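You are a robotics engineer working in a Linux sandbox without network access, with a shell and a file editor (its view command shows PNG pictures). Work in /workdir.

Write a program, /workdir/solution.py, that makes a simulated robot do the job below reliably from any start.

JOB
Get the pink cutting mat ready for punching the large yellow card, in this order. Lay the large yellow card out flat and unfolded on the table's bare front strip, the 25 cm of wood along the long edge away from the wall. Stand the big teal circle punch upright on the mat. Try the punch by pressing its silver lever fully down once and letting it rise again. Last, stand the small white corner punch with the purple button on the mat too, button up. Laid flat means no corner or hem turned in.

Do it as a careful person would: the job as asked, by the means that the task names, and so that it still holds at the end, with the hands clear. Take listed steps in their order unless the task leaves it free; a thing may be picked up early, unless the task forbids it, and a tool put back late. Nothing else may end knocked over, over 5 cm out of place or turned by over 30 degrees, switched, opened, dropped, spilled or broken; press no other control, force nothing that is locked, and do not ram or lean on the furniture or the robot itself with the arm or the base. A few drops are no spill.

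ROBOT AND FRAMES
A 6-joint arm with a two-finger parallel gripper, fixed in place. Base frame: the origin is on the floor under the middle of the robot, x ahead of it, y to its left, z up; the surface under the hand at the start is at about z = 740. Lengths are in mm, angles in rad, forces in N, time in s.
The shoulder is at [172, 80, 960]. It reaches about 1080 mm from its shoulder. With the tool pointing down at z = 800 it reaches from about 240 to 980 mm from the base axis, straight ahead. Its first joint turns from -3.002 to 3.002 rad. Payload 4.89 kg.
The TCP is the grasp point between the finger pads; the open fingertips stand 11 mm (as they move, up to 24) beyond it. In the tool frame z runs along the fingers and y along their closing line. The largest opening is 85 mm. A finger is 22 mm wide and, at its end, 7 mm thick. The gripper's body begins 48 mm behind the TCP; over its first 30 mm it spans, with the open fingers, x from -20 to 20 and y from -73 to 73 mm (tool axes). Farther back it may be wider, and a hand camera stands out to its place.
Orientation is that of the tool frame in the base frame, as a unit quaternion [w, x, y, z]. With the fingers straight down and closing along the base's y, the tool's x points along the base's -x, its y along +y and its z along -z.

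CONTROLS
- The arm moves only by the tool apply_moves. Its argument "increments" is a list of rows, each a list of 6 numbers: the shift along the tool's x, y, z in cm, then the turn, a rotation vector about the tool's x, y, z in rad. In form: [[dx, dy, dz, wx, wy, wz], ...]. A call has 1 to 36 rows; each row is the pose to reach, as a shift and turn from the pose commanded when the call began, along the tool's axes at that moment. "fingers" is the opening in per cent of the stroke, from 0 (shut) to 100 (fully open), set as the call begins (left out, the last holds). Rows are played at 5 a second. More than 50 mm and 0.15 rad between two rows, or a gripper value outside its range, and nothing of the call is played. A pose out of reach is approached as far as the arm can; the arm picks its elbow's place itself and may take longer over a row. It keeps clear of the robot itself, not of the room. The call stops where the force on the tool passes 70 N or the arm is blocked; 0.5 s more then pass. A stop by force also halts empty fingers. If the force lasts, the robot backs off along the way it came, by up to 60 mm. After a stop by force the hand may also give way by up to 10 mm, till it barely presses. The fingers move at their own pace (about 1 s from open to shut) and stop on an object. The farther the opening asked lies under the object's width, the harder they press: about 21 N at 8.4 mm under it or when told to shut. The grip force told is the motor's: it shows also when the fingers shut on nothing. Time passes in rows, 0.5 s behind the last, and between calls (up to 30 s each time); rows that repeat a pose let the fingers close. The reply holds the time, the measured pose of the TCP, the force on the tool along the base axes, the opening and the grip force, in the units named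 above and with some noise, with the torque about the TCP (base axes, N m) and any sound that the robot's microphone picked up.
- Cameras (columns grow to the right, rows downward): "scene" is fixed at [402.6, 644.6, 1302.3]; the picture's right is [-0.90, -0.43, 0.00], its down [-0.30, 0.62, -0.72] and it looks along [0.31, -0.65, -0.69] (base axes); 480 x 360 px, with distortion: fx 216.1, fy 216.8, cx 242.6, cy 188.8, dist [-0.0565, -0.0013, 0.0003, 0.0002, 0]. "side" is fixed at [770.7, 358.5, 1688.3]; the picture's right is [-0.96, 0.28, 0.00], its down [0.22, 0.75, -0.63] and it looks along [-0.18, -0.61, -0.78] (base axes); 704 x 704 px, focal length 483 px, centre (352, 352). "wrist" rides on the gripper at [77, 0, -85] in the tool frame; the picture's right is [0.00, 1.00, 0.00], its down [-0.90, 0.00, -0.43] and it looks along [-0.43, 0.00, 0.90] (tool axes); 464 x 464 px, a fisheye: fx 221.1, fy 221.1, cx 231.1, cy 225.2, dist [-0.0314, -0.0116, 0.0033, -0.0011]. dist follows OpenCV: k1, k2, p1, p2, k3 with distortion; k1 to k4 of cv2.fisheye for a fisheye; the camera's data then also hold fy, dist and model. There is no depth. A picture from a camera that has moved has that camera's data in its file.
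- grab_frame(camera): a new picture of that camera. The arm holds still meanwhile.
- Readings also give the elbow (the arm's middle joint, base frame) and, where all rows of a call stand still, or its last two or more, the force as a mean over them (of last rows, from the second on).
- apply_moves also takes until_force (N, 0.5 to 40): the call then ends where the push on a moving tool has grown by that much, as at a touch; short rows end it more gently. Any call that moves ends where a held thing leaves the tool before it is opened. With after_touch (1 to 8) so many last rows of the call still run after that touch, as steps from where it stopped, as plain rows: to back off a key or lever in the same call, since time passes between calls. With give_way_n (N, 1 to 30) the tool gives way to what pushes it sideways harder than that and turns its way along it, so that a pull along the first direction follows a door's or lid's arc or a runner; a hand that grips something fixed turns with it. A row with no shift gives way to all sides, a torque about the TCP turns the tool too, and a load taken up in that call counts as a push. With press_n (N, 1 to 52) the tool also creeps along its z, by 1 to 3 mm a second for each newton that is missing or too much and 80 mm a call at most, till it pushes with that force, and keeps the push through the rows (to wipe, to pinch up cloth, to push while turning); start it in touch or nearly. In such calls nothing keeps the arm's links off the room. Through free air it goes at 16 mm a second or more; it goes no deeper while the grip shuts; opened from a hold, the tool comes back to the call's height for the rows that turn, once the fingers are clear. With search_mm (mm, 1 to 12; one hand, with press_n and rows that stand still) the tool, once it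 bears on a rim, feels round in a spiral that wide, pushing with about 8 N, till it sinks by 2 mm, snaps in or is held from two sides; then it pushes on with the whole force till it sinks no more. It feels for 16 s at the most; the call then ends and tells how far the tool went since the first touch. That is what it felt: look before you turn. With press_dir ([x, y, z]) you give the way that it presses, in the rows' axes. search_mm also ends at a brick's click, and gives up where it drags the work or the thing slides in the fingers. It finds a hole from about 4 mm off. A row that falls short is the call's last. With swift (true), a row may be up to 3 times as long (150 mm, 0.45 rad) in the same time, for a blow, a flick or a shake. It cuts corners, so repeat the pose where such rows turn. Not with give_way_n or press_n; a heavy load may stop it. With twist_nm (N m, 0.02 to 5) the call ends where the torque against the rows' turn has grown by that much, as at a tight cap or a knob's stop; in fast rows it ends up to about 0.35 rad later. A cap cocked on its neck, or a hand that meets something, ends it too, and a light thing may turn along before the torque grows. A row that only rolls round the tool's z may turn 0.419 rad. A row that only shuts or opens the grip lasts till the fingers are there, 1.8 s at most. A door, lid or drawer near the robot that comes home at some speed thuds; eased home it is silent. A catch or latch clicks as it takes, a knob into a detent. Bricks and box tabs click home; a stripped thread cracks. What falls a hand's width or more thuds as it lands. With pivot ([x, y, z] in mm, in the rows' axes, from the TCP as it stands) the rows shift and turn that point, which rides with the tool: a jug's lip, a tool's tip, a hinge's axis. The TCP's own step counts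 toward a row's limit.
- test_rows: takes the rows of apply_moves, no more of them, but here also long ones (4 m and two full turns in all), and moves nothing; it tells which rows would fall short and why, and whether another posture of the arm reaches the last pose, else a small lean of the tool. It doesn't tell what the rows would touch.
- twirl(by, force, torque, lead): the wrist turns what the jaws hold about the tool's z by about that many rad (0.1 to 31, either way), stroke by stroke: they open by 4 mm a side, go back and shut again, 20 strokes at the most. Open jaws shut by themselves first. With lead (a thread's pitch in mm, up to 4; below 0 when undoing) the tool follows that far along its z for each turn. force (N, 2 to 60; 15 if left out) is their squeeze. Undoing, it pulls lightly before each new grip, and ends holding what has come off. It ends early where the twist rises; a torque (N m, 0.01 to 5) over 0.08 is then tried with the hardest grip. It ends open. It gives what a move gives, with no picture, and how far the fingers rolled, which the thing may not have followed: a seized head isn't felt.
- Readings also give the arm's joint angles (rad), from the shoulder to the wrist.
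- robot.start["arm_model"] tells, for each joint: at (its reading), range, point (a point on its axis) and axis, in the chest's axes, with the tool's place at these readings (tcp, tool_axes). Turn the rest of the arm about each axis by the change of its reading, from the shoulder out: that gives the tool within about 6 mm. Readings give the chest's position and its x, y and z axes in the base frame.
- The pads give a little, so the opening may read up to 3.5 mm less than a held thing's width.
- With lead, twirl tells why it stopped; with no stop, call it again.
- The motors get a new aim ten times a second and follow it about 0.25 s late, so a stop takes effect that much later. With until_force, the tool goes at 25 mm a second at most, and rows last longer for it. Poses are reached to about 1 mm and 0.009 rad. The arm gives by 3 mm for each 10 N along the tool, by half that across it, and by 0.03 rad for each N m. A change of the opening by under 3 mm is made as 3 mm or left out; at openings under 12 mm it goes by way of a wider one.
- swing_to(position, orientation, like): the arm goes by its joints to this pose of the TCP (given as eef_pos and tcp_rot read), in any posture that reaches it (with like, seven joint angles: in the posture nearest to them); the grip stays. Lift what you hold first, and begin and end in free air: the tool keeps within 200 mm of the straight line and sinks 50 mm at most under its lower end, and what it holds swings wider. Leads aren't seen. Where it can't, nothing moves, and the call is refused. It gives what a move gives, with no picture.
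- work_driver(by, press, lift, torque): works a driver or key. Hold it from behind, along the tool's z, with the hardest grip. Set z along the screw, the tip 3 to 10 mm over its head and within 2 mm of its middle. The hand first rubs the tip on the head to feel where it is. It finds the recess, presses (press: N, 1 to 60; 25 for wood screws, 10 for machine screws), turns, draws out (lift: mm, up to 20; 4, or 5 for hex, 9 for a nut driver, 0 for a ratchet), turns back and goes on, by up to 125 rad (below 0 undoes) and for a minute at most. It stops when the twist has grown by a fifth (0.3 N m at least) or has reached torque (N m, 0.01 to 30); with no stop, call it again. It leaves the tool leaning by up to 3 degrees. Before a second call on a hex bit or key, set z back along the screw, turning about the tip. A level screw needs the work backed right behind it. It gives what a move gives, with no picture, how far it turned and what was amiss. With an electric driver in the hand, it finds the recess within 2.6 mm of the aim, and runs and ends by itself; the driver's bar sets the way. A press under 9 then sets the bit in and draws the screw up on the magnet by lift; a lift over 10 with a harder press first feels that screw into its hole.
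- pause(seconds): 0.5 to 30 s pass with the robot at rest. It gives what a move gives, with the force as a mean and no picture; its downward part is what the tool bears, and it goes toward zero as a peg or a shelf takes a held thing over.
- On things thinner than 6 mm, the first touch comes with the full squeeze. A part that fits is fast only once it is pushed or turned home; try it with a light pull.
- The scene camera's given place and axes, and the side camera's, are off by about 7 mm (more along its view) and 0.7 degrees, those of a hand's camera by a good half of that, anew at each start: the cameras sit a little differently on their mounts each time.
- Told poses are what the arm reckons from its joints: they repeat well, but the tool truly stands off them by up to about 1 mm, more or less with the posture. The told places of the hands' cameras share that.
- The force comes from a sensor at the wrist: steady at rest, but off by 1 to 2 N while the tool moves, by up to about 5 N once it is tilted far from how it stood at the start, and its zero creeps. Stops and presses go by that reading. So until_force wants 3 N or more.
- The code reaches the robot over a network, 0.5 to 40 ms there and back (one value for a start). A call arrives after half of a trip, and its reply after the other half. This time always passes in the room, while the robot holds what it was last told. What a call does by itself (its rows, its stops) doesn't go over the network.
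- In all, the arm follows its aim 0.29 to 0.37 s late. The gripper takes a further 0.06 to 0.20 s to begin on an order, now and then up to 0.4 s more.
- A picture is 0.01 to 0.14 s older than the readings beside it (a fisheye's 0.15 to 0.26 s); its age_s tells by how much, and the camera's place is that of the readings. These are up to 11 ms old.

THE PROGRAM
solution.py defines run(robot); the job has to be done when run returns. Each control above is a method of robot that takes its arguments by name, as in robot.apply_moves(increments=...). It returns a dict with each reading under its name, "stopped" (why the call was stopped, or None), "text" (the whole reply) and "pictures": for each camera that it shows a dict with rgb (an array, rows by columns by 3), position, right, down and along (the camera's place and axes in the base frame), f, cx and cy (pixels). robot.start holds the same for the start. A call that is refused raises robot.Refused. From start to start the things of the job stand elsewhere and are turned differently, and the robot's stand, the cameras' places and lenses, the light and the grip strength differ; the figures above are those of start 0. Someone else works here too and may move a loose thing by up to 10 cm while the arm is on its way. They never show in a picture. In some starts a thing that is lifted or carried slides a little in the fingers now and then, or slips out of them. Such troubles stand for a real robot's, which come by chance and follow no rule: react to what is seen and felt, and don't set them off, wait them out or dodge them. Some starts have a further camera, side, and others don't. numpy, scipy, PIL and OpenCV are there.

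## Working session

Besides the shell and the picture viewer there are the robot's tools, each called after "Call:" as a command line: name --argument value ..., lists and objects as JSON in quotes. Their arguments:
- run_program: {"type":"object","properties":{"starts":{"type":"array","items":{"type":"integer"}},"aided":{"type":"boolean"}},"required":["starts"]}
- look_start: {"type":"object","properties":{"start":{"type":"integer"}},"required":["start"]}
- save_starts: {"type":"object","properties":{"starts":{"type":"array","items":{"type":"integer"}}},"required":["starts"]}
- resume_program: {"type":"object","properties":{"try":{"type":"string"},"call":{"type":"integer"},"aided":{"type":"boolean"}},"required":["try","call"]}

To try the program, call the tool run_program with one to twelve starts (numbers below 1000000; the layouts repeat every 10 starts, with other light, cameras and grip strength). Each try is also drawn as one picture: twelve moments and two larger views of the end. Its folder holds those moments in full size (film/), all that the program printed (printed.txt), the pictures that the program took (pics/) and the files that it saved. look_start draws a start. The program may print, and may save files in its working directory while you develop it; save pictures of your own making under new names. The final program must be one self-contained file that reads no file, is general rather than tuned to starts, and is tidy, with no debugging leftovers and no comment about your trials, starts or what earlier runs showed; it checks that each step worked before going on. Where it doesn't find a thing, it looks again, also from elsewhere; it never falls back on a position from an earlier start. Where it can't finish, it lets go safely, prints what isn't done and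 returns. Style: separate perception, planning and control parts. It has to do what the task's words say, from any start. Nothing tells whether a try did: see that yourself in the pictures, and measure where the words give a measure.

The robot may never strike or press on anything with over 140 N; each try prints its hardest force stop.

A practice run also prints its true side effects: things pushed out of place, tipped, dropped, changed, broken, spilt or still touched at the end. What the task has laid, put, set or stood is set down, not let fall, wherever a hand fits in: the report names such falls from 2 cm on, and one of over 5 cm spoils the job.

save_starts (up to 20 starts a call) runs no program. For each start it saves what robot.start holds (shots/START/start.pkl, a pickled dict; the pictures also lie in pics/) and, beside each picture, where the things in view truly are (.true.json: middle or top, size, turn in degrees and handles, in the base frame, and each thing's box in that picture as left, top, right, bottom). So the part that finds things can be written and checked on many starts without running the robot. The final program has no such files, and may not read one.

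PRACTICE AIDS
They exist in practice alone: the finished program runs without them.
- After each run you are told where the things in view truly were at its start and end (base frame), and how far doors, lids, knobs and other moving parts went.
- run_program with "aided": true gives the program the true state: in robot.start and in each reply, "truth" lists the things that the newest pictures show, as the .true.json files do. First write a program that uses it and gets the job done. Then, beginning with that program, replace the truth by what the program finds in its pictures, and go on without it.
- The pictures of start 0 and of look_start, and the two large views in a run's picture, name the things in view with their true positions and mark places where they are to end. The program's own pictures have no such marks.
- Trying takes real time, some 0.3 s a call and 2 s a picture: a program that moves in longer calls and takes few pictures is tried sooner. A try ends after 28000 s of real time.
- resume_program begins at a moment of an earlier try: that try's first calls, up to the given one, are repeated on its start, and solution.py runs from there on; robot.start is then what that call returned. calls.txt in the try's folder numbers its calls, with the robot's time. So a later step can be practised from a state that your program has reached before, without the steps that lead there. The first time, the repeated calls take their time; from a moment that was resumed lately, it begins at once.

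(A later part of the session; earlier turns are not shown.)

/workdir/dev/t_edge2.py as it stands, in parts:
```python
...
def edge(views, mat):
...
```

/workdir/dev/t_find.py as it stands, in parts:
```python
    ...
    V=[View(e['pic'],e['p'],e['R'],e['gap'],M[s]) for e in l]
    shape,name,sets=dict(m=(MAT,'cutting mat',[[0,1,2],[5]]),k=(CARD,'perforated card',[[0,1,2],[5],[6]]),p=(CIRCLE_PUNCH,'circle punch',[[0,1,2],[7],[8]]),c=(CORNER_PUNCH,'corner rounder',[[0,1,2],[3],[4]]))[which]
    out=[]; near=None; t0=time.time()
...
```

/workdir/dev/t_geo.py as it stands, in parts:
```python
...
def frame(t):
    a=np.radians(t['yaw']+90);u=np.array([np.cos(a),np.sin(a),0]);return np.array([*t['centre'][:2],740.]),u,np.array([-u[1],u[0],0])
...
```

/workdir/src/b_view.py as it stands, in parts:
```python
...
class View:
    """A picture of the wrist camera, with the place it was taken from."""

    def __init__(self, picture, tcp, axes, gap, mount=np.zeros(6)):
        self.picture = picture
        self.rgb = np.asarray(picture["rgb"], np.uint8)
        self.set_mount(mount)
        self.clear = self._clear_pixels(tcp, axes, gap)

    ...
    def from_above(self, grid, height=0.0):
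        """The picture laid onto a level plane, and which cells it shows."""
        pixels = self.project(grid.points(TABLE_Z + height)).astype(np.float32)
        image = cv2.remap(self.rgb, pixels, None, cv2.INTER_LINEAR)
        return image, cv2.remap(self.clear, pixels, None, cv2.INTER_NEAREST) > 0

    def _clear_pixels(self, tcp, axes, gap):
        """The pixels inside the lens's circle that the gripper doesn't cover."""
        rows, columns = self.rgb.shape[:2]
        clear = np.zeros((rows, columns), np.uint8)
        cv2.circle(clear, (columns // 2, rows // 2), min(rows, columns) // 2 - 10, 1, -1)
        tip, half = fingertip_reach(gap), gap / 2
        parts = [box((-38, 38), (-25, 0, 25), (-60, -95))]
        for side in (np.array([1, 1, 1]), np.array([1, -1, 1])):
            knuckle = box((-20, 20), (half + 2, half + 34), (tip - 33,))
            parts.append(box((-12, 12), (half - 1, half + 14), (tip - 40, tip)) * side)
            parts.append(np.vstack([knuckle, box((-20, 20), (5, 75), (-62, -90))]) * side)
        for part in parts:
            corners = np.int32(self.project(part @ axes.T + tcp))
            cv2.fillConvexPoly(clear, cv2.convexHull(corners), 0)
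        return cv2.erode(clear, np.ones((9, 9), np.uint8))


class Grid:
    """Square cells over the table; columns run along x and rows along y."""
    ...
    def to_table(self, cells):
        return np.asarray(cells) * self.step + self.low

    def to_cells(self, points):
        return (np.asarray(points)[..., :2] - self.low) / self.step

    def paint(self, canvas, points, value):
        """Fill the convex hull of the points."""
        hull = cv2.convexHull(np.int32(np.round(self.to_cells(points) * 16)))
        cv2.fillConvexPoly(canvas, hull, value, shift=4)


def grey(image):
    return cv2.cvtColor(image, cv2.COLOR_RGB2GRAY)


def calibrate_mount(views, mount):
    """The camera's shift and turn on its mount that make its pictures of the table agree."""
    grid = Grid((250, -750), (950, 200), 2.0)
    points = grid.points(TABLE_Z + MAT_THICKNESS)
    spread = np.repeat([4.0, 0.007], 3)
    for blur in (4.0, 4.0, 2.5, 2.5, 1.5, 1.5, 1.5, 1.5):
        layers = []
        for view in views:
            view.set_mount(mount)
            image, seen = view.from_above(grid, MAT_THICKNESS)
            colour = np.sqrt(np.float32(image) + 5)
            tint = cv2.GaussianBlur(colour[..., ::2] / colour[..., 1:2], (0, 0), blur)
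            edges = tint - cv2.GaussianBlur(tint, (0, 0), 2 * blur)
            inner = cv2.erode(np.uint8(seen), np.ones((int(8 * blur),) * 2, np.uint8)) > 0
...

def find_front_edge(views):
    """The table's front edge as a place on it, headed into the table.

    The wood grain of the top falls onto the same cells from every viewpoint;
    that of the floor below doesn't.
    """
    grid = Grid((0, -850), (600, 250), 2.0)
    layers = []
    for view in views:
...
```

View /workdir/start0/pics/000_side.png

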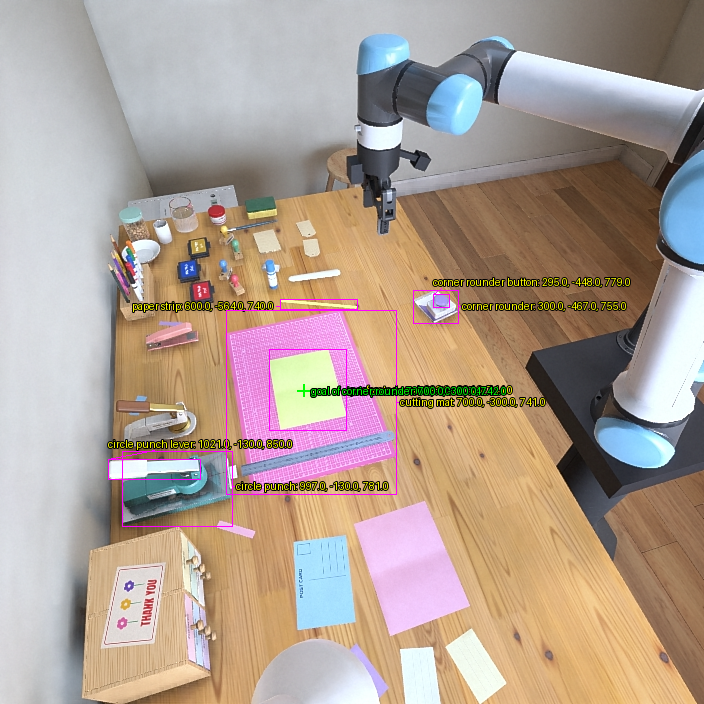

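```bash
cd /workdir && cat > src/a_head.py <<'EOF'
"""Get the cutting mat ready for punching the yellow card.

The card is slid onto the table's front strip under two fingertips, the circle
punch is carried to the mat and tried, and the corner punch is stood beside it.
Everything is found with the wrist camera.

Lengths are in mm, angles in rad and forces in N, all in the robot's base frame.
A place on the table is (x, y, heading). A pose of the hand is
(x, y, z, heading, pitch, roll), with the fingers straight down at zero pitch and roll.
"""
import itertools

import cv2
import numpy as np
from scipy.spatial.transform import Rotation

TABLE_Z = 740.0
STRIP_WIDTH = 250.0
MAT_SIZE = (310.0, 450.0)           # along and across its heading
MAT_THICKNESS = 2.0
CARD_SIZE = (150.0, 200.0)
CIRCLE_PUNCH_SIZE = (240.0, 100.0)  # with the handle of its drawer
CORNER_PUNCH_SIZE = (100.0, 80.0)
LEVER_PIVOT = np.array([-52.0, 0.0, 76.0])
LEVER_RAISED = np.radians(24)       # the lever is level when fully down


class Trouble(Exception):
    """A step cannot be finished."""


# ----------------------------------------------------------------------------
# Geometry
# ----------------------------------------------------------------------------

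FINGERS_DOWN = np.diag([-1.0, 1.0, -1.0])


def wrap(angle, period=2 * np.pi, about=0.0):
    return (angle - about + period / 2) % period - period / 2 + about


def unit(heading):
    return np.array([np.cos(heading), np.sin(heading)])


def tool_axes(pose):
    """The camera looks towards the heading, and a pitch leans the fingertips that way."""
    return Rotation.from_euler("ZYX", pose[3:] * [1, -1, 1]).as_matrix() @ FINGERS_DOWN


def pose_of(position, axes):
    angles = Rotation.from_matrix(axes @ FINGERS_DOWN).as_euler("ZYX")
    return np.array([*position, *angles * [1, -1, 1]])


def backed(pose, distance):
    """The pose drawn back along the fingers."""
    return pose - [*tool_axes(pose)[:, 2] * distance, 0, 0, 0]


def raised(pose, distance):
    return pose + [0, 0, distance, 0, 0, 0]


def carried(pose, place, new_place):
    """Where the hand is once the thing that it holds has come to a new place."""
    position = to_base(new_place, to_own(place, pose[:2]))
    return np.array([*position, pose[2], pose[3] + new_place[2] - place[2], *pose[4:]])


def to_base(place, points):
    """Points of a thing's own frame (ahead, left[, up]) in the base frame."""
    points = np.array(points, float)
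    c, s = unit(place[2])
    points[..., :2] = points[..., :2] @ np.array([[c, s], [-s, c]]) + place[:2]
    points[..., 2:] += TABLE_Z
    return points


def to_own(place, points):
    """Points of the table top in a thing's own frame."""
    c, s = unit(place[2])
    return (np.asarray(points, float)[..., :2] - place[:2]) @ np.array([[c, -s], [s, c]])


def distance(a, b):
    """How far apart two places or poses lie on the table."""
    return np.linalg.norm(a[:2] - b[:2])


def outline(size):
    return np.array([[-1, -1], [1, -1], [1, 1], [-1, 1]]) * np.array(size) / 2


def box(*spans):
    return np.array(list(itertools.product(*spans)), float)


def cylinder(ahead, radius, heights):
    return np.array([[ahead + radius * np.cos(a), radius * np.sin(a), h]
                     for a in np.arange(20) * np.pi / 10 for h in heights])


def on_lever(along, beside=0.0, above=0.0, pressed=0.0):
    """A point of the circle punch's lever in the punch's frame, which heads for its handle."""
    c, s = unit(LEVER_RAISED - pressed)
    return LEVER_PIVOT + [along * c - above * s, beside, along * s + above * c]


def fingertip_reach(gap):
    """How far the fingertips stand beyond the TCP at this opening."""
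    return 24.0 - 13.0 * (gap / 85.0) ** 2
EOF
python3 - <<'EOF'
s=open('/workdir/src/b_view.py').read()
s=s[:s.index('def find_front_edge')].rstrip()+'\n'
s=s.replace('''def grey(image):
    return cv2.cvtColor(image, cv2.COLOR_RGB2GRAY)


''','')
s=s.replace('''    def __init__(self, picture, tcp, axes, gap, mount=np.zeros(6)):''','''    def __init__(self, picture, pose, gap, mount):''')
s=s.replace('self._clear_pixels(tcp, axes, gap)','self._clear_pixels(pose, gap)').replace('def _clear_pixels(self, tcp, axes, gap)','def _clear_pixels(self, pose, gap)')
s=s.replace('part @ axes.T + tcp','part @ tool_axes(pose).T + pose[:3]')
s=s.replace('def calibrate_mount(views, mount):','def calibrate_mount(views):').replace('''    spread = np.repeat([4.0, 0.007], 3)
''','''    mount, spread = np.zeros(6), np.repeat([4.0, 0.007], 3)
''')
open('/workdir/src/b_view.py','w').write(s)
EOF
cat > src/c_find.py <<'EOF'


# ----------------------------------------------------------------------------
# Perception: things
# ----------------------------------------------------------------------------

COLOURS = ("unseen", "other", "wood", "pink", "yellow", "teal", "purple", "grey")
UNSEEN, OTHER, WOOD, PINK, YELLOW, TEAL, PURPLE, GREY = range(len(COLOURS))
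HUES = {WOOD: (8, 44, 0.2), YELLOW: (52, 95, 0.1), TEAL: (145, 198, 0.24),
        PURPLE: (235, 280, 0.2), PINK: (288, 352, 0.15)}    # from, to, least saturation
LEAST_LIKENESS = 0.55


def colour_map(view, grid, height):
    """The colour class of each cell, as the view shows it on a level plane."""
    image, seen = view.from_above(grid, height)
    hue, saturation, _ = cv2.split(cv2.cvtColor(np.float32(image) / 255, cv2.COLOR_RGB2HSV))
    colours = np.where(saturation < 0.2, GREY, OTHER)
    for colour, (low, high, least) in HUES.items():
        colours[(hue > low) & (hue < high) & (saturation > least)] = colour
    return np.uint8(colours * seen)


def finish(rest, **scores):
    """How well each colour class suits a surface."""
    return [0.0] + [scores.get(name, rest) for name in COLOURS[1:]]


GROUND = finish(0, wood=0.5, pink=0.5, teal=-0.5, purple=-0.5, grey=-0.5)
STEEL = finish(-1, grey=1, other=1, teal=0.6)
ENAMEL = finish(-1, teal=2, other=0.3, grey=0)
SILVER = finish(-1, grey=1, other=0.3, wood=0)
WHITE = finish(-1, grey=1, other=0.3, purple=0)
LILAC = finish(-1, purple=2, other=0.3)
PIED = finish(-1, purple=1, grey=1, other=0.3)


class Shape:
    """A thing as convex parts from the bottom up, each with the finish that it shows."""

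    def __init__(self, name, colour, mark, period, parts):
        self.name = name
        self.colour, self.mark = colour, mark   # its telling colour and that patch's middle
        self.period = period                    # the turn after which it looks the same
        self.parts = [points for _, points in parts]
        self.scores = np.array([finish(0)] + [scores for scores, _ in parts])
        self.corners = np.vstack(self.parts)
        self.size = np.abs(self.corners[:, :2]).max()


def slab(size, height, rim=0.0):
    return np.column_stack([outline(np.add(size, 2 * rim)), np.full(4, height)])


def circle_punch_shape(pressed):
    def lever_part(*spans):
        return np.array([on_lever(*corner, pressed) for corner in box(*spans)])

    return Shape("circle punch", TEAL, (15, 0, 40), 2 * np.pi, [
        (GROUND, slab((206, 100), 0, 14)),
        (WHITE, box((-120, -102), (-13, 13), (3, 12))),
        (STEEL, box((-102, 104), (-50, 50), (0, 16))),
        (ENAMEL, cylinder(-32, 29, (20, 55))),
        (ENAMEL, box((-10, 48), (-21, 21), (20, 54))),
        (ENAMEL, box((48, 96), (-23, 23), (16, 46))),
        (ENAMEL, box((-60, -45), (-19, 19), (50, 83))),
        (SILVER, lever_part((-5, 85), (-12, 12), (-3, 4))),
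        (WHITE, lever_part((85, 150), (-16, 16), (-7, 7)))])


CIRCLE_PUNCH = circle_punch_shape(0.0)
PRESSED_CIRCLE_PUNCH = circle_punch_shape(LEVER_RAISED)
CORNER_PUNCH = Shape("corner punch", PURPLE, (20, 0, 46), 2 * np.pi, [
    (GROUND, slab(CORNER_PUNCH_SIZE, 0, 12)),
    (WHITE, box((-50, 50), (-40, 40), (0, 6))),
    (PIED, box((-22, 48), (-40, 40), (6, 10))),
    (WHITE, box((-6, 46), (-32, 32), (10, 30))),
    (LILAC, cylinder(20, 21.5, (30, 46)))])
MAT = Shape("mat", PINK, (0, 0, MAT_THICKNESS), np.pi, [
    (finish(0, pink=-1, wood=0.5), slab(MAT_SIZE, MAT_THICKNESS, 20)),
    (finish(0.5, pink=1, wood=-1), slab(MAT_SIZE, MAT_THICKNESS))])
CARD = Shape("card", YELLOW, (0, 0, 1.5), np.pi, [
    (finish(0, yellow=-1, wood=1, pink=1), slab(CARD_SIZE, 1.5, 15)),
    (finish(-1, yellow=1, grey=0, other=0), slab(CARD_SIZE, 1.5))])


class Match:
    """Compares a shape, put near a place, with what a view shows there."""

    def __init__(self, shape, view, near, step):
        self.shape, self.view, self.height = shape, view, shape.mark[2]
        around = np.vstack([to_base([*near[:2], a], shape.corners) for a in np.arange(8) * np.pi / 4])
        shadow = np.clip(view.shadow(around, self.height), near[:2] - 400, near[:2] + 400)
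        self.grid = Grid(shadow.min(0) - 30, shadow.max(0) + 30, step)
        self.colours = colour_map(view, self.grid, self.height)

    def tally(self, place):
        """How many cells of each part show each colour class."""
        canvas = np.zeros(self.grid.shape, np.uint8)
        for number, part in enumerate(self.shape.parts, 1):
            self.grid.paint(canvas, self.view.shadow(to_base(place, part), self.height), number)
        parts, colours = self.shape.scores.shape
        return cv2.calcHist([canvas, self.colours], [0, 1], None, [parts, colours], [0, parts, 0, colours])

    def score(self, place):
        return (self.tally(place) * self.shape.scores).sum()

    def likeness(self, place):
        """From 1 for a perfect likeness down; less where much of the thing is unseen."""
        counts, scores = self.tally(place), self.shape.scores
        most = scores.max(1, keepdims=True) * counts
        return (counts * scores).sum() / max(most[:, 1:].sum(), 0.6 * most.sum(), 1)

    def climb(self, place, steps):
        """The best place that shifts and turns of shrinking size lead to."""
        place, best = np.array(place, float), self.score(place)
        for step in steps:
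            for _ in range(12):
                ahead, left = unit(place[2]), unit(place[2] + np.pi / 2)
                moves = step * np.array([[*ahead, 0], [*left, 0], [0, 0, 1 / self.shape.size]])
                trials = place + np.vstack([moves, -moves])
                scores = [self.score(trial) for trial in trials]
                if max(scores) <= best:
                    break
                place, best = trials[np.argmax(scores)], max(scores)
        return place


def colour_patches(shape, view):
    """The middles of the largest patches of the shape's telling colour."""
    grid = Grid((100, -1100), (1250, 600), 3.0)
    mask = np.uint8(colour_map(view, grid, shape.mark[2]) == shape.colour)
    mask = cv2.morphologyEx(mask, cv2.MORPH_OPEN, np.ones((3, 3), np.uint8))
    _, _, stats, middles = cv2.connectedComponentsWithStats(mask)
    areas = stats[1:, cv2.CC_STAT_AREA] * grid.step ** 2
    return [grid.to_table(middles[1 + k]) for k in np.argsort(-areas)[:6] if areas[k] > 400]


def best_match(shape, view, guess=None):
    """The likeness and the place of what is most like the shape in a view."""
    size, found = shape.size, []
    starts = [] if guess is None else [[guess]]
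    for middle in colour_patches(shape, view):
        starts.append([np.array([*middle - shape.mark[0] * unit(a), a])
                       for a in np.arange(0, shape.period, np.pi / 10)])
    for trials in starts:
        match = Match(shape, view, trials[0], size / 30)
        for trial in sorted(trials, key=match.score)[-4:]:
            place = match.climb(trial, (size / 6, size / 12, size / 24, size / 48))
            found.append((match.likeness(place), place))
    if not found:
        return 0.0, None
    place = max(found, key=lambda entry: entry[0])[1]
    match = Match(shape, view, place, max(size / 100, 1.0))
    place = match.climb(place, (4, 2, 1, 0.5))
    return match.likeness(place), np.array([*place[:2], wrap(place[2], shape.period)])


def find(shape, views, guess=None):
    """The shape's place in the view that shows it best, or None."""
    likeness, place = max((best_match(shape, view, guess) for view in views), key=lambda entry: entry[0])
    return place if likeness > LEAST_LIKENESS else None


def lever_is_up(view, punch):
    up, down = (Match(shape, view, punch, 1.5).likeness(punch) for shape in (CIRCLE_PUNCH, PRESSED_CIRCLE_PUNCH))
    return up > down


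def find_front_edge(views, mat):
    """The table's front edge as a place on it, headed into the table, or None.

    It is the line before the mat along which the tint changes in every view;
    lines on the floor below shift from view to view.
    """
    grid = Grid((0, -900), (600, 300), 2.0)
    contrast, count = np.zeros((2, *grid.shape), np.float32)
    for view in views:
        image, seen = view.from_above(grid)
        level = cv2.GaussianBlur(np.log(np.float32(image) + 10), (0, 0), sigmaX=1.0, sigmaY=3.0)
        slope = np.gradient((level[..., ::2] - level[..., 1:2]) * [2, 1], axis=1)
        seen = cv2.erode(np.uint8(seen), np.ones((19, 9), np.uint8))
        contrast += seen * np.minimum(np.linalg.norm(slope, axis=2) / 0.03, 1)
        count += seen
    points = grid.points(0)[..., :2]
    used = (count > 0) & (points[..., 0] < to_base(mat, outline(MAT_SIZE))[:, 0].min() - 100)
    if not used.any():
        return None
    points, contrast, count = points[used], contrast[used], count[used]
    best_strength, best = 0.5, None
    for heading in np.radians(np.arange(-15, 15.1, 0.25)):
        depth = points @ unit(heading)
        lines = np.int32((depth - depth.min()) / grid.step + 0.5)
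        strength = np.bincount(lines, contrast) / np.maximum(np.bincount(lines, count), 0.5 * np.bincount(lines, count).max())
        if strength.max() > best_strength:
            best_strength = strength.max()
            best = np.array([*(depth.min() + strength.argmax() * grid.step) * unit(heading), heading])
    return best


class Clutter:
    """Whatever lies on the table and the mat, other than the card."""

    def __init__(self, views, mat, card):
        self.grid = grid = Grid((100, -1000), (1000, 400), 2.0)
        on_mat, near_mat, on_card = np.zeros((3, *grid.shape), np.uint8)
        grid.paint(on_mat, to_base(mat, outline(np.subtract(MAT_SIZE, 12))), 1)
        grid.paint(near_mat, to_base(mat, outline(np.add(MAT_SIZE, 12))), 1)
        grid.paint(on_card, to_base(card, outline(np.add(CARD_SIZE, 20))), 1)
        votes, count = np.zeros((2, *grid.shape))
        for view in views:
            colours = colour_map(view, grid, 1.0)
            bare = ((colours == WOOD) & (on_mat == 0)) | ((colours == PINK) & (near_mat > 0))
            bare |= (colours == OTHER) & (near_mat > on_mat)
            votes += (colours != UNSEEN) & ~bare
            count += colours != UNSEEN
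        self.taken = np.uint8((votes > 0.6 * count) & (on_card == 0))
        _, labels, stats, _ = cv2.connectedComponentsWithStats(self.taken)
        self.taken[stats[labels, cv2.CC_STAT_AREA] * grid.step ** 2 < 150] = 0

    def add(self, corners):
        self.grid.paint(self.taken, corners, 1)

    def gaps(self, size, places):
        """How much room a rectangle of this size has at each of these places."""
        room = cv2.distanceTransform(1 - self.taken, cv2.DIST_L2, 5) * self.grid.step
        ahead, left = box(*(np.linspace(-side / 2, side / 2, int(side / 15) + 1) for side in size)).T
        x, y, heading = np.moveaxis(np.asarray(places, np.float32)[..., None], -2, 0)
        c, s = np.cos(heading), np.sin(heading)
        points = np.stack([x + c * ahead - s * left, y + s * ahead + c * left], -1)
        cells = np.clip(np.int32(self.grid.to_cells(points) + 0.5), 0, np.array(room.shape[::-1]) - 1)
        return room[cells[..., 1], cells[..., 0]].min(-1)
EOF
```

```text
(no output)
```

```bash
cd /workdir && cat > src/d_plan.py <<'EOF'


# ----------------------------------------------------------------------------
# Planning
# ----------------------------------------------------------------------------

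SURVEY = np.array([[450, -150, 1090, 0.9, -0.1, 0], [780, -200, 1050, 0, 0.25, 0],
                   [480, -300, 1150, 0, 0.05, 0], [420, -560, 1090, -1.3, 0, 0],
                   [600, -300, 960, -2.4, 0, 0]])
LOOKOUTS = np.vstack([[[750, -500, 1080, -0.6, 0.2, 0], [400, -780, 1050, -1.1, 0.1, 0],
                       [560, 50, 1100, 0.3, 0.1, 0]], SURVEY])
LEAST_ROOM = 15.0       # between the sliding card and anything else
NEAREST_REACH = 350.0   # from the base's axis, for a hand on the table


def lookouts_over(place):
    """Two poses from which the camera sees this place, turned differently."""
    reach, bearing = np.linalg.norm(place[:2]), np.arctan2(place[1], place[0])
    pitch = np.clip((reach - 700) / 1000, 0, 0.3)
    spot = max(reach - 500 * pitch, 420) * unit(bearing)
    return [np.array([*spot, TABLE_Z + 250, bearing, pitch, 0]),
            np.array([*spot, TABLE_Z + 310, bearing - 1.2, 0.4 * pitch, pitch])]


def lies_on_strip(card, edge):
    depths = to_own(edge, to_base(card, outline(CARD_SIZE)))[:, 0]
    return depths.min() > 25 and depths.max() < STRIP_WIDTH - 20


def stands_on_mat(place, size, mat):
    corners = to_own(mat, to_base(place, outline(size)))
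    return (np.abs(corners) < np.array(MAT_SIZE) / 2 - 18).all()


def before_mat(edge, mat, depths, offsets, headings):
    """Places at these depths from the front edge and offsets from the mat's middle."""
    places = box(depths, to_own(edge, mat)[1] + offsets, headings)
    places[:, :2] = to_base(edge, places[:, :2])
    return places[np.linalg.norm(places[:, :2], axis=1) > NEAREST_REACH]


def card_ways(card, edge, mat, clutter):
    """The best ways for the card to the strip: the least room on each, and its two legs' ends."""
    square = wrap(edge[2], np.pi, card[2])
    bends = before_mat(edge, mat, np.arange(175, 430, 50), np.arange(-150, 151, 25),
                       square + np.arange(-2, 3) * 0.45)
    ways = []
    for goal in before_mat(edge, mat, [STRIP_WIDTH / 2], np.arange(-200, 201, 40), [square]):
        places = np.concatenate([np.linspace(card, bends, 14, axis=1), np.linspace(bends, goal, 14, axis=1)], 1)
        room = clutter.gaps(CARD_SIZE, places)
        steps = np.linalg.norm(np.diff(places, axis=1) * [1, 1, 150], axis=2)
        costs = (steps * (1 + (np.maximum(45 - room[:, 1:], 0) / 10) ** 2)).sum(1)
        costs += 5 * np.maximum(45 - room[:, -1], 0)
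        best = costs.argmin()
        least = room[best, 1:][steps[best].cumsum() > 60].min(initial=room[best, -1])
        ways.append((costs[best], least, [bends[best], goal]))
    return [way[1:] for way in sorted(ways, key=lambda way: way[0])]


def roomiest(places, size, clutter, wanted, enough):
    """The place with enough room that lies nearest to the wanted one."""
    room = np.minimum(clutter.gaps(size, places), enough)
    return places[np.argmax(room - 0.03 * np.linalg.norm(places[:, :2] - wanted[:2], axis=1))]


def spot_aside(corner_punch, edge, mat, clutter):
    """A place on the strip for the corner punch, out of the card's way."""
    offsets = np.array([-500, -450, -400, -350, 350, 400])
    places = before_mat(edge, mat, [STRIP_WIDTH / 2], offsets, [corner_punch[2]])
    return roomiest(places, (130, 130), clutter, corner_punch, 40)


def spot_for_circle_punch(pose, punch, mat, clutter):
    """A place along the mat's heading that leaves the hand facing away from the robot."""
    heading = wrap(mat[2], np.pi, punch[2] - pose[3])
    places = np.array([[*to_base(mat, [0, offset]), heading] for offset in range(-140, 141, 10)])
    return roomiest(places, CIRCLE_PUNCH_SIZE, clutter, to_base(mat, [0, 40]), 50)


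def spot_for_corner_punch(corner_punch, mat, clutter):
    places = box(np.arange(-60, 61, 20), np.arange(-130, 131, 10), [corner_punch[2]])
    places[:, :2] = to_base(mat, places[:, :2])
    return roomiest(places, CORNER_PUNCH_SIZE, clutter, to_base(mat, [-20, -120]), 60)


def dogleg(place, goal, first_heading):
    """A way that first runs along a heading without turning, then square to it."""
    along = unit(first_heading)
    return [np.array([*place[:2] + along * (along @ (goal[:2] - place[:2])), place[2]]), goal]


def card_touches(card):
    """The open fingertips a little over the card, one on each of its halves."""
    return [np.array([*card[:2], TABLE_Z + 20, wrap(card[2], np.pi, -0.3), 0, 0])]


def corner_punch_grasps(punch):
    """The fingers before and behind its head, clear of the button."""
    heading = wrap(punch[2] + np.pi / 2, np.pi, -0.8)
    return [np.array([*to_base(punch, [20, 0, 32]), heading, 0, 0])]


def circle_punch_grasps(punch):
    """The fingers on the lever's sides over the centre of mass, best of all square to the lever."""
    heading = wrap(punch[2], np.pi, 0.1)
    sense = np.sign(np.cos(heading - punch[2]))
    outward = -np.sign(np.sin(heading - np.arctan2(punch[1], punch[0])))
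    grasps = []
    for roll in (0.0, 0.15, 0.3):
        for along, pitch in ((69, 24), (80, 12), (80, 0), (80, -10), (80, -20)):
            grasps.append(np.array([*to_base(punch, on_lever(along)), heading,
                                    sense * np.radians(pitch), outward * roll]))
    return grasps


def lever_stroke(punch):
    """The poses of the shut fingers on the lever's handle, from raised to a little past down."""
    heading = wrap(punch[2], np.pi)
    poses = []
    for pressed in np.linspace(0, LEVER_RAISED + 0.1, 21):
        tcp = on_lever(133, 0, 7, pressed) + [-11, 0, MAT_THICKNESS + fingertip_reach(0)]
        poses.append([*to_base(punch, tcp), heading, 0, 0])
    return np.array(poses)


def at_height(stroke, z):
    return np.array([np.interp(-z, -stroke[:, 2], column) for column in stroke.T])
EOF
cat > src/e_arm.py <<'EOF'


# ----------------------------------------------------------------------------
# Control
# ----------------------------------------------------------------------------

TRAVEL_Z = TABLE_Z + 215.0          # over everything that stands on the table
FAST, SLOW, CREEP = 230.0, 50.0, 10.0     # mm a second
TOUCH = 4.0
TRIES = 5


class Arm:
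    """Straight moves of the hand, and its latest readings."""

    def __init__(self, robot):
        self.robot = robot
        self._read(robot.start)

    def _read(self, reply):
        w, x, y, z = reply["tcp_rot"]
        self.axes = Rotation.from_quat([x, y, z, w]).as_matrix()
        self.pose = pose_of(reply["eef_pos"], self.axes)
        self.gap = reply["finger_gap"]
        self.load = -reply.get("mean force", reply["force"])[2]
        self.stopped = bool(reply["stopped"])

    def _rows(self, poses):
        shifts = [self.axes.T @ (pose[:3] - self.pose[:3]) / 10 for pose in poses]
        turns = [Rotation.from_matrix(self.axes.T @ tool_axes(pose)).as_rotvec() for pose in poses]
        return np.hstack([shifts, turns]).tolist()

    def can_reach(self, poses):
        return "would fall short" not in self.robot.test_rows(increments=self._rows(poses))

    def play(self, poses, **options):
        """Go through the poses, five a second, and come to rest."""
        rows = self._rows([*poses] + [poses[-1]] * 3)
        self._read(self.robot.apply_moves(increments=rows, **options))

    def move(self, goal, speed=FAST, **options):
        """Go straight to a pose; False if the hand was stopped or fell short."""
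        change = goal - self.pose
        rows = max(np.linalg.norm(change[:3]) / (speed / 5),
                   np.linalg.norm(change[3:]) / min(speed / 800, 0.125))
        poses = np.linspace(self.pose, goal, int(rows) + 2)[1:]
        for part in np.array_split(poses, np.ceil(len(poses) / 20)):
            self.play(part, **options)
            if self.stopped:
                return False
        return np.linalg.norm(goal[:3] - self.pose[:3]) < 8

    def travel(self, goal):
        """Go to a pose over the things on the table; False if it is out of reach."""
        legs = [goal]
        if goal[2] < TRAVEL_Z:
            legs.insert(0, raised(goal, TRAVEL_Z - goal[2]))
        if self.pose[2] < TRAVEL_Z - 5:
            legs.insert(0, raised(self.pose, TRAVEL_Z - self.pose[2]))
        for leg in legs:
            arrived = self.move(leg)
            if self.stopped:
                raise Trouble("the arm met something on its way")
        return arrived

    def grip(self, opening):
        self._read(self.robot.apply_moves(increments=[[0.0] * 6] * 8, fingers=opening))

    def weigh(self):
        """The steady downward force on the hand."""
        self._read(self.robot.pause(seconds=0.5))
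        return self.load

    def lower(self, z, unladen):
        """Lower the hand towards this height until the table bears what it holds."""
        for _ in range(TRIES):
            bearing = self.weigh() - unladen
            self.move(raised(self.pose, z - self.pose[2]), CREEP, until_force=np.clip(bearing, TOUCH, 15))
            if self.weigh() - unladen < 1.5 and self.pose[2] < z + 20:
                return

    def push_down(self, stroke, bottom):
        """Push along the stroke until it ends at about this height; False if it jams before."""
        unladen = self.weigh()
        for _ in range(40):
            z, load = self.pose[2], self.load
            step = 3.0 if z < bottom + 8 else 6.0
            self.move(at_height(stroke, z - step), 15.0)
            if z - self.pose[2] < 0.3 * step and self.load < load - 3 and self.pose[2] < bottom + 3:
                return True
            if self.stopped or unladen - self.load > 56:
                return self.pose[2] < bottom + 3
        return False


class Scout:
    """Takes the camera to where it can find things."""

    def __init__(self, arm):
        self.arm = arm
        self.mount = None
        self.last_seen = {}

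    def look(self):
        picture = self.arm.robot.grab_frame(camera="wrist")["pictures"]["wrist"]
        return View(picture, self.arm.pose, self.arm.gap, np.zeros(6) if self.mount is None else self.mount)

    def look_from(self, pose):
        self.arm.travel(pose)
        return self.look()

    def survey(self):
        """Views of the whole table; the first ones also calibrate the camera."""
        views = [self.look_from(pose) for pose in SURVEY]
        if self.mount is None:
            self.mount = calibrate_mount(views)
        for shape in (MAT, CARD, CIRCLE_PUNCH, CORNER_PUNCH):
            self.spot(shape, views)
        return views

    def spot(self, shape, views):
        """The thing's place in these views, or None."""
        place = find(shape, views, self.last_seen.get(shape))
        if place is not None:
            self.last_seen[shape] = place
        return place

    def locate(self, shape):
        """The thing's place, looked for where it last was and then all over the table."""
        near = lookouts_over(self.last_seen[shape]) if shape in self.last_seen else []
        for pose in [*near, *LOOKOUTS]:
            place = self.spot(shape, [self.look_from(pose)])
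            if place is not None:
                return place
        raise Trouble(f"the {shape.name} is nowhere to be seen")

    def front_edge(self, views, mat):
        more = (self.look_from(pose) for pose in LOOKOUTS)
        while (edge := find_front_edge(views, mat)) is None:
            views = [*views, next(more, None)]
            if views[-1] is None:
                raise Trouble("the table's front edge is nowhere to be seen")
        return edge

    def inspect_mat(self):
        """The mat's place and what lies on it."""
        mat = self.locate(MAT)
        views = [self.look(), self.look_from(lookouts_over(mat)[1])]
        return mat, Clutter(views, mat, self.last_seen[CARD])
EOF
cat > src/f_job.py <<'EOF'


# ----------------------------------------------------------------------------
# The job
# ----------------------------------------------------------------------------

class Hold:
    """How a thing is picked up."""

    def __init__(self, shape, grasps, opening, gaps, weight, lift):
        self.shape, self.grasps, self.opening = shape, grasps, opening
        self.gaps, self.weight, self.lift = gaps, weight, lift

    def grips(self, arm):
        return self.gaps[0] < arm.gap < self.gaps[1]

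    def bears(self, arm, unladen):
        return self.grips(arm) and arm.load - unladen > self.weight - 4


CIRCLE_PUNCH_HOLD = Hold(CIRCLE_PUNCH, circle_punch_grasps, opening=75, gaps=(20, 38), weight=13.5, lift=32)
CORNER_PUNCH_HOLD = Hold(CORNER_PUNCH, corner_punch_grasps, opening=100, gaps=(47, 60), weight=2.0, lift=19)
STAND_OFFS = (110, 55, 0)


def persist(done, attempt, complaint):
    """Repeat an attempt until a fresh look shows that it has worked."""
    for _ in range(TRIES):
        attempt()
        if done():
            return
    raise Trouble(complaint)


class Job:
    def __init__(self, robot):
        self.arm = Arm(robot)
        self.scout = Scout(self.arm)
        self.edge = None
        self.unladen = None         # the hand's load without the thing that it holds
        self.strip_cleared = False

    # Reaching and carrying

    def approach(self, shape, choices, opening):
        """Bring the fingers to a thing, looking on the way in; gives its place and their pose."""
        arm, place = self.arm, self.scout.locate(shape)
        arm.grip(opening)
        for _ in range(TRIES):
            pose = next((pose for pose in choices(place) if arm.can_reach(
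                [backed(pose, STAND_OFFS[0]), pose, raised(pose, 35)])), None)
            if pose is None:
                raise Trouble(f"the {shape.name} is out of reach")
            arm.travel(backed(pose, STAND_OFFS[0]))
            for stand_off in STAND_OFFS:
                arrived = stand_off == STAND_OFFS[0] or arm.move(backed(pose, stand_off), 25.0, until_force=TOUCH)
                seen = self.scout.spot(shape, [self.scout.look()])
                if not arrived or seen is None or distance(seen, place) + 60 * abs(seen[2] - place[2]) > 12:
                    break
                if stand_off == 0:
                    return place, pose
                place, pose = seen, carried(pose, place, seen)
            arm.move(backed(pose, STAND_OFFS[0]), SLOW)
            place = self.scout.locate(shape) if seen is None else seen
        raise Trouble(f"the fingers don't get to the {shape.name}")

    def relocate(self, hold, way):
        """Carry a thing low over the table along a way, or as far as it stays in the fingers."""
        arm = self.arm
        place, pose = self.approach(hold.shape, hold.grasps, hold.opening)
        places = way(place, pose)
        self.unladen = arm.weigh()
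        arm.grip(0)
        if hold.grips(arm):
            aloft = raised(pose, hold.lift)
            arm.move(aloft, 25.0)
            self.carry(hold, [carried(aloft, place, goal) * [1, 1, 1, 1, 1, 0] for goal in places])
            self.scout.last_seen[hold.shape] = carried_place(place, pose, arm.pose)
            if hold.grips(arm):
                arm.lower(pose[2] - 4, self.unladen)
        self.unladen = None
        arm.grip(hold.opening)
        arm.move(backed(arm.pose, STAND_OFFS[0]), SLOW)

    def carry(self, hold, poses):
        arm = self.arm
        for goal in poses:
            for stage in np.linspace(arm.pose, goal, int(distance(arm.pose, goal) / 70) + 2)[1:]:
                if not hold.bears(arm, self.unladen) or not arm.move(stage, 25.0, until_force=6):
                    return

    # The card

    def lay_card(self):
        persist(self.card_is_laid, self.slide_card, "it doesn't get onto the strip")

    def card_is_laid(self):
        return lies_on_strip(self.scout.locate(CARD), self.edge)

    def slide_card(self):
        arm, scout = self.arm, self.scout
        views = scout.survey()
        mat = scout.spot(MAT, views)
        if mat is None:
            mat = scout.locate(MAT)
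        if self.edge is None:
            self.edge = scout.front_edge(views, mat)
        surveyed = scout.last_seen.get(CARD)
        card, pose = self.approach(CARD, card_touches, 100)
        clutter = Clutter(views, mat, card if surveyed is None else surveyed)
        room, way = next(((room, way) for room, way in card_ways(card, self.edge, mat, clutter)
                          if arm.can_reach([carried(pose, card, place) for place in way])), (0, None))
        if room < LEAST_ROOM and not self.strip_cleared:
            self.strip_cleared = True
            self.relocate(CORNER_PUNCH_HOLD, lambda place, _: [spot_aside(place, self.edge, mat, clutter)])
        elif way is not None:
            self.drag_card(card, way)

    def drag_card(self, card, way):
        """Press the card lightly with both fingertips and lead it along the way while it follows."""
        arm = self.arm
        arm.play([arm.pose] * 10, press_n=5)
        pose = arm.pose
        halfway = (card + way[0]) / 2
        for place in (halfway, *way):
            arrived = arm.move(carried(pose, card, place), SLOW, press_n=5)
            seen = self.scout.spot(CARD, [self.scout.look()])
            if not arrived or seen is None or distance(seen, place) > 15:
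                break
        arm.move(raised(arm.pose, 30), SLOW)

    # The circle punch

    def stand_circle_punch(self):
        persist(self.circle_punch_stands, self.carry_circle_punch, "it doesn't get onto the mat")

    def circle_punch_stands(self):
        punch = self.scout.locate(CIRCLE_PUNCH)
        return stands_on_mat(punch, CIRCLE_PUNCH_SIZE, self.scout.locate(MAT))

    def carry_circle_punch(self):
        mat, clutter = self.scout.inspect_mat()
        self.relocate(CIRCLE_PUNCH_HOLD, lambda punch, pose: dogleg(
            punch, spot_for_circle_punch(pose, punch, mat, clutter), self.edge[2]))

    def try_circle_punch(self):
        arm = self.arm
        punch, _ = self.approach(CIRCLE_PUNCH, lambda place: [raised(lever_stroke(place)[0], 8)], 40)
        arm.grip(0)
        stroke = lever_stroke(punch)
        bottom = TABLE_Z + MAT_THICKNESS + on_lever(0, 0, 7, LEVER_RAISED)[2] + fingertip_reach(0)
        down = arm.push_down(stroke, bottom)
        arm.play([at_height(stroke, z) for z in np.arange(min(arm.pose[2], stroke[0, 2]), stroke[0, 2] + 5, 4)])
        arm.move(raised(stroke[0], 40), SLOW)
        arm.grip(100)
        if not down:
            raise Trouble("the lever doesn't go fully down")
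        if not lever_is_up(self.scout.look_from(lookouts_over(punch)[1]), punch):
            raise Trouble("the lever hasn't risen again")

    # The corner punch

    def stand_corner_punch(self):
        persist(self.corner_punch_stands, self.carry_corner_punch, "it doesn't get onto the mat")

    def corner_punch_stands(self):
        punch = self.scout.locate(CORNER_PUNCH)
        return stands_on_mat(punch, CORNER_PUNCH_SIZE, self.scout.locate(MAT))

    def carry_corner_punch(self):
        mat, clutter = self.scout.inspect_mat()
        self.relocate(CORNER_PUNCH_HOLD, lambda punch, _: dogleg(
            punch, spot_for_corner_punch(punch, mat, clutter), self.edge[2] + np.pi / 2))

    # The end

    def review(self):
        """Put right whatever has been moved since its step."""
        for done, step in ((self.card_is_laid, self.lay_card),
                           (self.circle_punch_stands, self.stand_circle_punch),
                           (self.corner_punch_stands, self.stand_corner_punch)):
            if not done():
                step()

    def withdraw(self):
        """Set down whatever is held, and take the hand clear of everything."""
        arm = self.arm
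        if self.unladen is not None:
            arm.lower(arm.pose[2] - 40, self.unladen)
            arm.grip(100)
        if arm.pose[2] < TRAVEL_Z:
            arm.move(backed(arm.pose, TRAVEL_Z - arm.pose[2]), SLOW)


def run(robot):
    job = Job(robot)
    steps = [("lay the yellow card on the front strip", job.lay_card),
             ("stand the circle punch on the mat", job.stand_circle_punch),
             ("try the circle punch's lever", job.try_circle_punch),
             ("stand the corner punch on the mat", job.stand_corner_punch),
             ("see that everything is still in its place", job.review)]
    for number, (name, step) in enumerate(steps):
        try:
            step()
        except (Trouble, robot.Refused) as trouble:
            print(f"Could not {name}: {trouble}.")
            print("Not done: " + "; ".join(name for name, _ in steps[number:]) + ".")
            break
    job.withdraw()
EOF
python3 - <<'EOF'
s=open('/workdir/src/a_head.py').read()
s=s.replace('''def to_base(place, points):''','''def carried_place(place, pose, new_pose):
    """Where a held thing is once the hand has come to a new pose."""
    hand, new_hand = pose[[0, 1, 3]], new_pose[[0, 1, 3]]
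    return np.array([*to_base(new_hand, to_own(hand, place)), place[2] + new_hand[2] - hand[2]])


def to_base(place, points):''')
open('/workdir/src/a_head.py','w').write(s)
s=open('/workdir/src/c_find.py').read()
s=s.replace('''wrap(place[2], shape.period)])''','''wrap(place[2], shape.period, 0.0 if guess is None else guess[2])])''')
open('/workdir/src/c_find.py','w').write(s)
EOF
cat > dev/hook.py <<'EOF'


# ---- development hook ----
import pickle, time, traceback
_run, _find, _best = run, find, best_match
LOG, TRUTH, VIEWS = [], {}, []
NAMES = {'mat': ('cutting mat', 'pink cutting mat'), 'card': ('perforated card',), 'circle punch': ('circle punch',), 'corner punch': ('corner rounder',)}
def _note(rep):
    for t in rep.get('truth', []) or []:
        if t['name'] == 'perforated card' and 'corners' in t and np.mean(t['corners'], 0)[1] > 20: continue
        TRUTH[t['name']] = t
def _true(shape, T):
    for n in NAMES[shape.name]:
        if n in T:
            t = T[n]
            if shape.name == 'card':
                c = np.array(t['corners'])[:, :2]; d = c[1] - c[0]
                if np.linalg.norm(d) > 175: d = c[2] - c[1]
                return np.array([*c.mean(0), np.arctan2(d[1], d[0])])
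            if 'centre' not in t: continue
            return np.array([*t['centre'][:2], 0 if shape.name == 'mat' else np.radians(t['yaw'] + 90)])
def find(shape, views, guess=None):
    res = [_best(shape, v, guess) for v in views]
    k = int(np.argmax([r[0] for r in res])); q, p = res[k]
    t = _true(shape, views[k].truth)
    err = '' if t is None or p is None else 'err %.1f %.1f %.1f' % (*to_own(t, p), np.degrees(wrap(p[2] - t[2], shape.period)))
    print('   find %-12s v%d q%.2f %s %s' % (shape.name, views[k].n, q, None if p is None else np.r_[p[:2], np.degrees(p[2])].round(1), err))
    LOG.append(('find', shape.name, [v.n for v in views], guess, q, p))
    return p if q > LEAST_LIKENESS else None
class Spy:
    def __init__(s, r): s.r = r; s.start = r.start; s.Refused = r.Refused; s.n = 0; _note(r.start)
    def __getattr__(s, name):
        f = getattr(s.r, name)
        def call(**kw):
            rep = f(**kw); s.n += 1; _note(rep)
            if name in ('apply_moves', 'pause'):
                extra = {k: v for k, v in kw.items() if k != 'increments'}
                odd = [k for k in rep if k not in ('stopped', 'text', 'clock', 'eef_pos', 'tcp_rot', 'force', 'torque', 'finger_gap', 'finger_force', 'joint angles', 'elbow', "joints allow a turn about the tool's z of", 'mean force', 'pictures', 'truth', 'chest position', 'chest axes', 'mean torque') and not k.startswith('stopped in')]
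                if extra or rep['stopped'] or odd:
                    print(s.n, 't%.0f' % rep['clock'], name[:5], extra, rep['eef_pos'], 'F', rep.get('mean force', rep['force']), 'T', rep['torque'], 'gap', rep['finger_gap'], (rep['stopped'] or '')[:90], {k: rep[k] for k in odd} or '')
            elif name == 'test_rows' and 'would fall short' in rep: print(s.n, 'test_rows', str(rep['would fall short'])[:150])
            return rep
        return call
_look = Scout.look
def look(self):
    v = _look(self); v.n = len(VIEWS); v.truth = dict(TRUTH)
    VIEWS.append(dict(pic=v.picture, pose=self.arm.pose, gap=self.arm.gap, truth=v.truth, call=self.arm.robot.n)); return v
Scout.look = look
def _traced(name, show=lambda r: r):
    f = globals()[name]
    def g(*a, **k):
        r = f(*a, **k); print('  ', name, show(r)); LOG.append((name, r)); return r
    globals()[name] = g
np.set_printoptions(precision=2, suppress=True, linewidth=200)
for _n in ('calibrate_mount', 'find_front_edge', 'spot_aside', 'spot_for_circle_punch', 'spot_for_corner_punch', 'lever_is_up'): _traced(_n)
_traced('card_ways', lambda r: r[0])
def _step(name):
    f = getattr(Job, name)
    def g(self, *a, **k):
        print('==', name, 'call', self.arm.robot.n); r = f(self, *a, **k)
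        if r is not None: print('  ->', name, r)
        return r
    setattr(Job, name, g)
for _n in ('slide_card', 'drag_card', 'approach', 'carry_circle_punch', 'try_circle_punch', 'carry_corner_punch', 'review', 'card_is_laid', 'circle_punch_stands', 'corner_punch_stands'): _step(_n)
_play = Arm.play
_push = Arm.push_down
def push_down(self, stroke, bottom):
    tr = []
    def play(s, poses, **o): _play(s, poses, **o); tr.append((round(s.pose[2], 1), round(-s.load, 1)))
    Arm.play = play
    try: r = _push(self, stroke, bottom)
    finally: Arm.play = _play
    print('   push', r, 'bottom', bottom, [(float(a), float(b)) for a, b in tr]); return r
Arm.push_down = push_down
def run(robot):
    t = time.process_time()
    try: _run(Spy(robot))
    except Exception: traceback.print_exc(); print(traceback.format_exc())
    print('cpu %.0f s, views %d' % (time.process_time() - t, len(VIEWS)))
    pickle.dump(dict(views=VIEWS, log=LOG), open('log.pkl', 'wb'))
EOF
cat > build.sh <<'EOF'
#!/bin/sh
cd /workdir
cat src/[a-f]_*.py > solution.py
[ "$1" = dev ] && cat dev/hook.py >> solution.py
python3 -c "import ast;ast.parse(open('solution.py').read())" && wc -l solution.py
EOF
chmod +x build.sh; ./build.sh dev
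python3 - <<'EOF'
exec(open('/workdir/solution.py').read())
p=np.array([1,2,3,0.3,0.2,0.1]); print(pose_of(p[:3],tool_axes(p)))
print(tool_axes(np.array([0,0,0,0,0.3,0]))[:,2], tool_axes(np.array([0,0,0,0,0,0.3]))[:,2])
for g in circle_punch_grasps(np.array([965,-65,1.6]))[5:6]+circle_punch_grasps(np.array([945,-29,-1.57]))[5:6]: print(g,tool_axes(g)[:,2])
print(tool_axes(lookouts_over(np.array([1000,0,0]))[1])[:,2])
EOF
```

```text
1037 solution.py
[1.  2.  3.  0.3 0.2 0.1]
[ 0.3   0.   -0.96] [ 0.    0.3  -0.96]
[964.68 -53.97 844.06   1.6    0.42  -0.15] [ 0.14  0.41 -0.9 ]
[945.01 -40.03 844.06   1.57  -0.42  -0.15] [ 0.15 -0.4  -0.9 ]
[ 0.32  0.   -0.95]
```

Call:
run_program --starts '[0]' --aided true

```text
start 0: the program ran to its end; ended at 295 s after 163 calls; force stops 0; side effects: none; picture: runs/009_start0/film.png
truly, at the start (base frame, mm): perforated card middle [693.0, -304.0, 744.0], its own corners [[622.0, -201.0, 742.0], [614.0, -401.0, 742.0], [764.0, -407.0, 742.0], [772.0, -207.0, 742.0]], 100% lying open; table front strip top [360.0, -300.0, 740.0], turned -90.0 degrees; circle punch middle [997.0, -130.0, 781.0], turned -90.0 degrees; pink cutting mat top [700.0, -300.0, 742.0], turned -90.0 degrees; circle punch lever middle [1021.0, -130.0, 850.0], turned to -0.0 degrees (shut 0.0, open 24.0); corner rounder middle [300.0, -467.0, 755.0], turned 15.0 degrees; corner rounder button middle [295.0, -448.0, 779.0], slid to -0.0 (shut 0.0, open 8.0); paper strip middle [600.0, -564.0, 740.0], its own corners [[502.0, -528.0, 740.0], [695.0, -610.0, 740.0], [699.0, -601.0, 740.0], [505.0, -519.0, 740.0]], 100% lying open; cutting mat middle [700.0, -300.0, 741.0], turned -90.0 degrees
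truly, at the end (base frame, mm): perforated card middle [354.0, -261.0, 742.0], its own corners [[278.0, -161.0, 740.0], [279.0, -361.0, 740.0], [429.0, -360.0, 740.0], [428.0, -161.0, 740.0]], 100% lying open; table front strip top [360.0, -300.0, 740.0], turned -90.0 degrees; circle punch middle [704.0, -260.0, 783.0], turned -90.0 degrees; pink cutting mat top [699.0, -300.0, 742.0], turned -90.0 degrees; circle punch lever middle [727.0, -259.0, 852.0], turned to -0.0 degrees (shut 0.0, open 24.0); corner rounder middle [681.0, -432.0, 757.0], turned 15.0 degrees; circle punch ram middle [672.0, -260.0, 779.0], slid to -0.0 (shut 0.0, open 4.0); punch drawer middle [646.0, -260.0, 750.0], slid to 0.0 (shut 0.0, open 92.0); corner rounder button middle [675.0, -413.0, 781.0], slid to -0.0 (shut 0.0, open 8.0); cutting mat middle [699.0, -300.0, 741.0], turned -90.0 degrees; steel ruler middle [700.0, -129.0, 742.0], turned 179.0 degrees; paper strip middle [600.0, -564.0, 740.0], its own corners [[502.0, -528.0, 740.0], [695.0, -610.0, 740.0], [699.0, -601.0, 740.0], [505.0, -519.0, 740.0]], 100% lying open; embosser upper die middle [985.0, -280.0, 767.0], slid to -0.0 (shut 0.0, open 4.0); embosser lever middle [1029.0, -280.0, 835.0], turned to -0.0 degrees (shut 0.0, open 28.0); glue stick cap middle [705.0, -665.0, 816.0], turned -90.0 degrees; seal embosser middle [1026.0, -280.0, 774.0], turned -90.0 degrees
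truly, parts that move: circle punch lever turns from 0 (shut) to 24 (open) degrees: -0 at the start, -0 to 24 on the way, -0 at the end; corner rounder button slides from 0 (shut) to 8 (open) mm: -0 at the start, -0 to -0 on the way, -0 at the end; circle punch ram slides from 0 (shut) to 4 (open) mm: -0 at the start, -0 to 4 on the way, -0 at the end; embosser lever turns from 0 (shut) to 28 (open) degrees: -0 at the start, -0 to -0 on the way, -0 at the end; punch drawer slides from 0 (shut) to 92 (open) mm: 0 at the start, 0 to 0 on the way, 0 at the end; embosser upper die slides from 0 (shut) to 4 (open) mm: -0 at the start, -0 to -0 on the way, -0 at the end; stars drawer slides from 0 (shut) to 100 (open) mm: 0 at the start, 0 to 0 on the way, 0 at the end; tags drawer slides from 0 (shut) to 100 (open) mm: 0 at the start, 0 to 0 on the way, 0 at the end
790.8] F [-0.5, 0.28, -1.57] T [-0.04, -0.1, -0.01] gap 51.9  
135 t245 apply {'until_force': 6} [359.3, -409.7, 791.1] F [-0.52, -0.15, -1.36] T [0.04, -0.08, -0.01] gap 51.9  
136 t248 apply {'until_force': 6} [423.1, -410.5, 790.5] F [-0.45, 0.77, -1.43] T [-0.12, -0.06, -0.01] gap 51.9  
137 t252 apply {'until_force': 6} [486.5, -409.7, 791.3] F [-0.93, 0.78, -1.65] T [-0.12, -0.16, 0.01] gap 51.9  
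138 t256 apply {'until_force': 6} [549.7, -409.8, 790.5] F [-0.91, 0.63, -1.56] T [-0.06, -0.16, -0.01] gap 51.9  
139 t260 apply {'until_force': 6} [613.2, -409.9, 790.1] F [-1.05, 0.46, -1.11] T [-0.08, -0.14, 0.0] gap 51.9  
140 t264 apply {'until_force': 6} [676.4, -410.5, 791.1] F [-0.92, 0.63, -1.46] T [-0.07, -0.14, -0.02] gap 51.9  
141 t265 pause {'seconds': 0.5} [676.4, -410.5, 791.1] F [-0.97, 0.59, -1.47] T [-0.1, -0.13, -0.01] gap 51.9  
142 t267 apply {'until_force': np.float64(4.0)} [676.6, -410.4, 774.7] F [-0.4, 0.7, -1.2] T [-0.09, -0.04, 0.0] gap 51.9 stopped in row 11: the force on the tool changed by as much as was asked; the commanded po 
143 t268 pause {'seconds': 0.5} [676.7, -410.5, 774.4] F [-0.41, 0.67, -0.94] T [-0.09, -0.05, 0.01] gap 51.9  
144 t269 pause {'seconds': 0.5} [676.7, -410.5, 774.4] F [-0.57, 0.58, -0.85] T [-0.1, -0.07, 0.01] gap 51.9  
145 t270 apply {'until_force': np.float64(4.0)} [676.8, -410.4, 774.2] F [-0.8, 0.9, 0.8] T [-0.14, -0.08, 0.0] gap 51.9 stopped in row 3: the force on the tool changed by as much as was asked; the commanded pos 
146 t272 pause {'seconds': 0.5} [676.8, -410.4, 774.2] F [-0.47, 1.01, 0.36] T [-0.06, -0.07, 0.0] gap 51.9  
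147 t274 apply {'fingers': 100} [676.8, -410.4, 774.2] F [-0.58, 0.56, 0.32] T [-0.1, -0.07, 0.01] gap 85.3  
== corner_punch_stands call 148
   find corner punch v34 q0.78 [ 682.6 -431.2  106.5] err 0.4 -1.8 1.5
   find mat          v35 q0.85 [ 699.7 -297.9    0. ] err 0.7 2.1 0.0
  -> corner_punch_stands True
== review call 153
== card_is_laid call 153
   find card         v36 q0.98 [ 354.3 -259.2    0.2] err -0.8 -1.5 0.2
  -> card_is_laid True
== circle_punch_stands call 155
   find circle punch v37 q0.91 [ 704.2 -258.3    0.1] err 0.2 1.7 0.1
   find mat          v38 q0.85 [ 700.  -300.6    0. ] err 1.0 -0.6 0.0
  -> circle_punch_stands True
== corner_punch_stands call 159
   find corner punch v39 q0.76 [ 682.9 -432.1  105.3] err -0.6 -1.8 0.3
   find mat          v40 q0.86 [ 700.5 -299.5    0. ] err 1.5 0.5 0.0
  -> corner_punch_stands True
cpu 12 s, views 41
```

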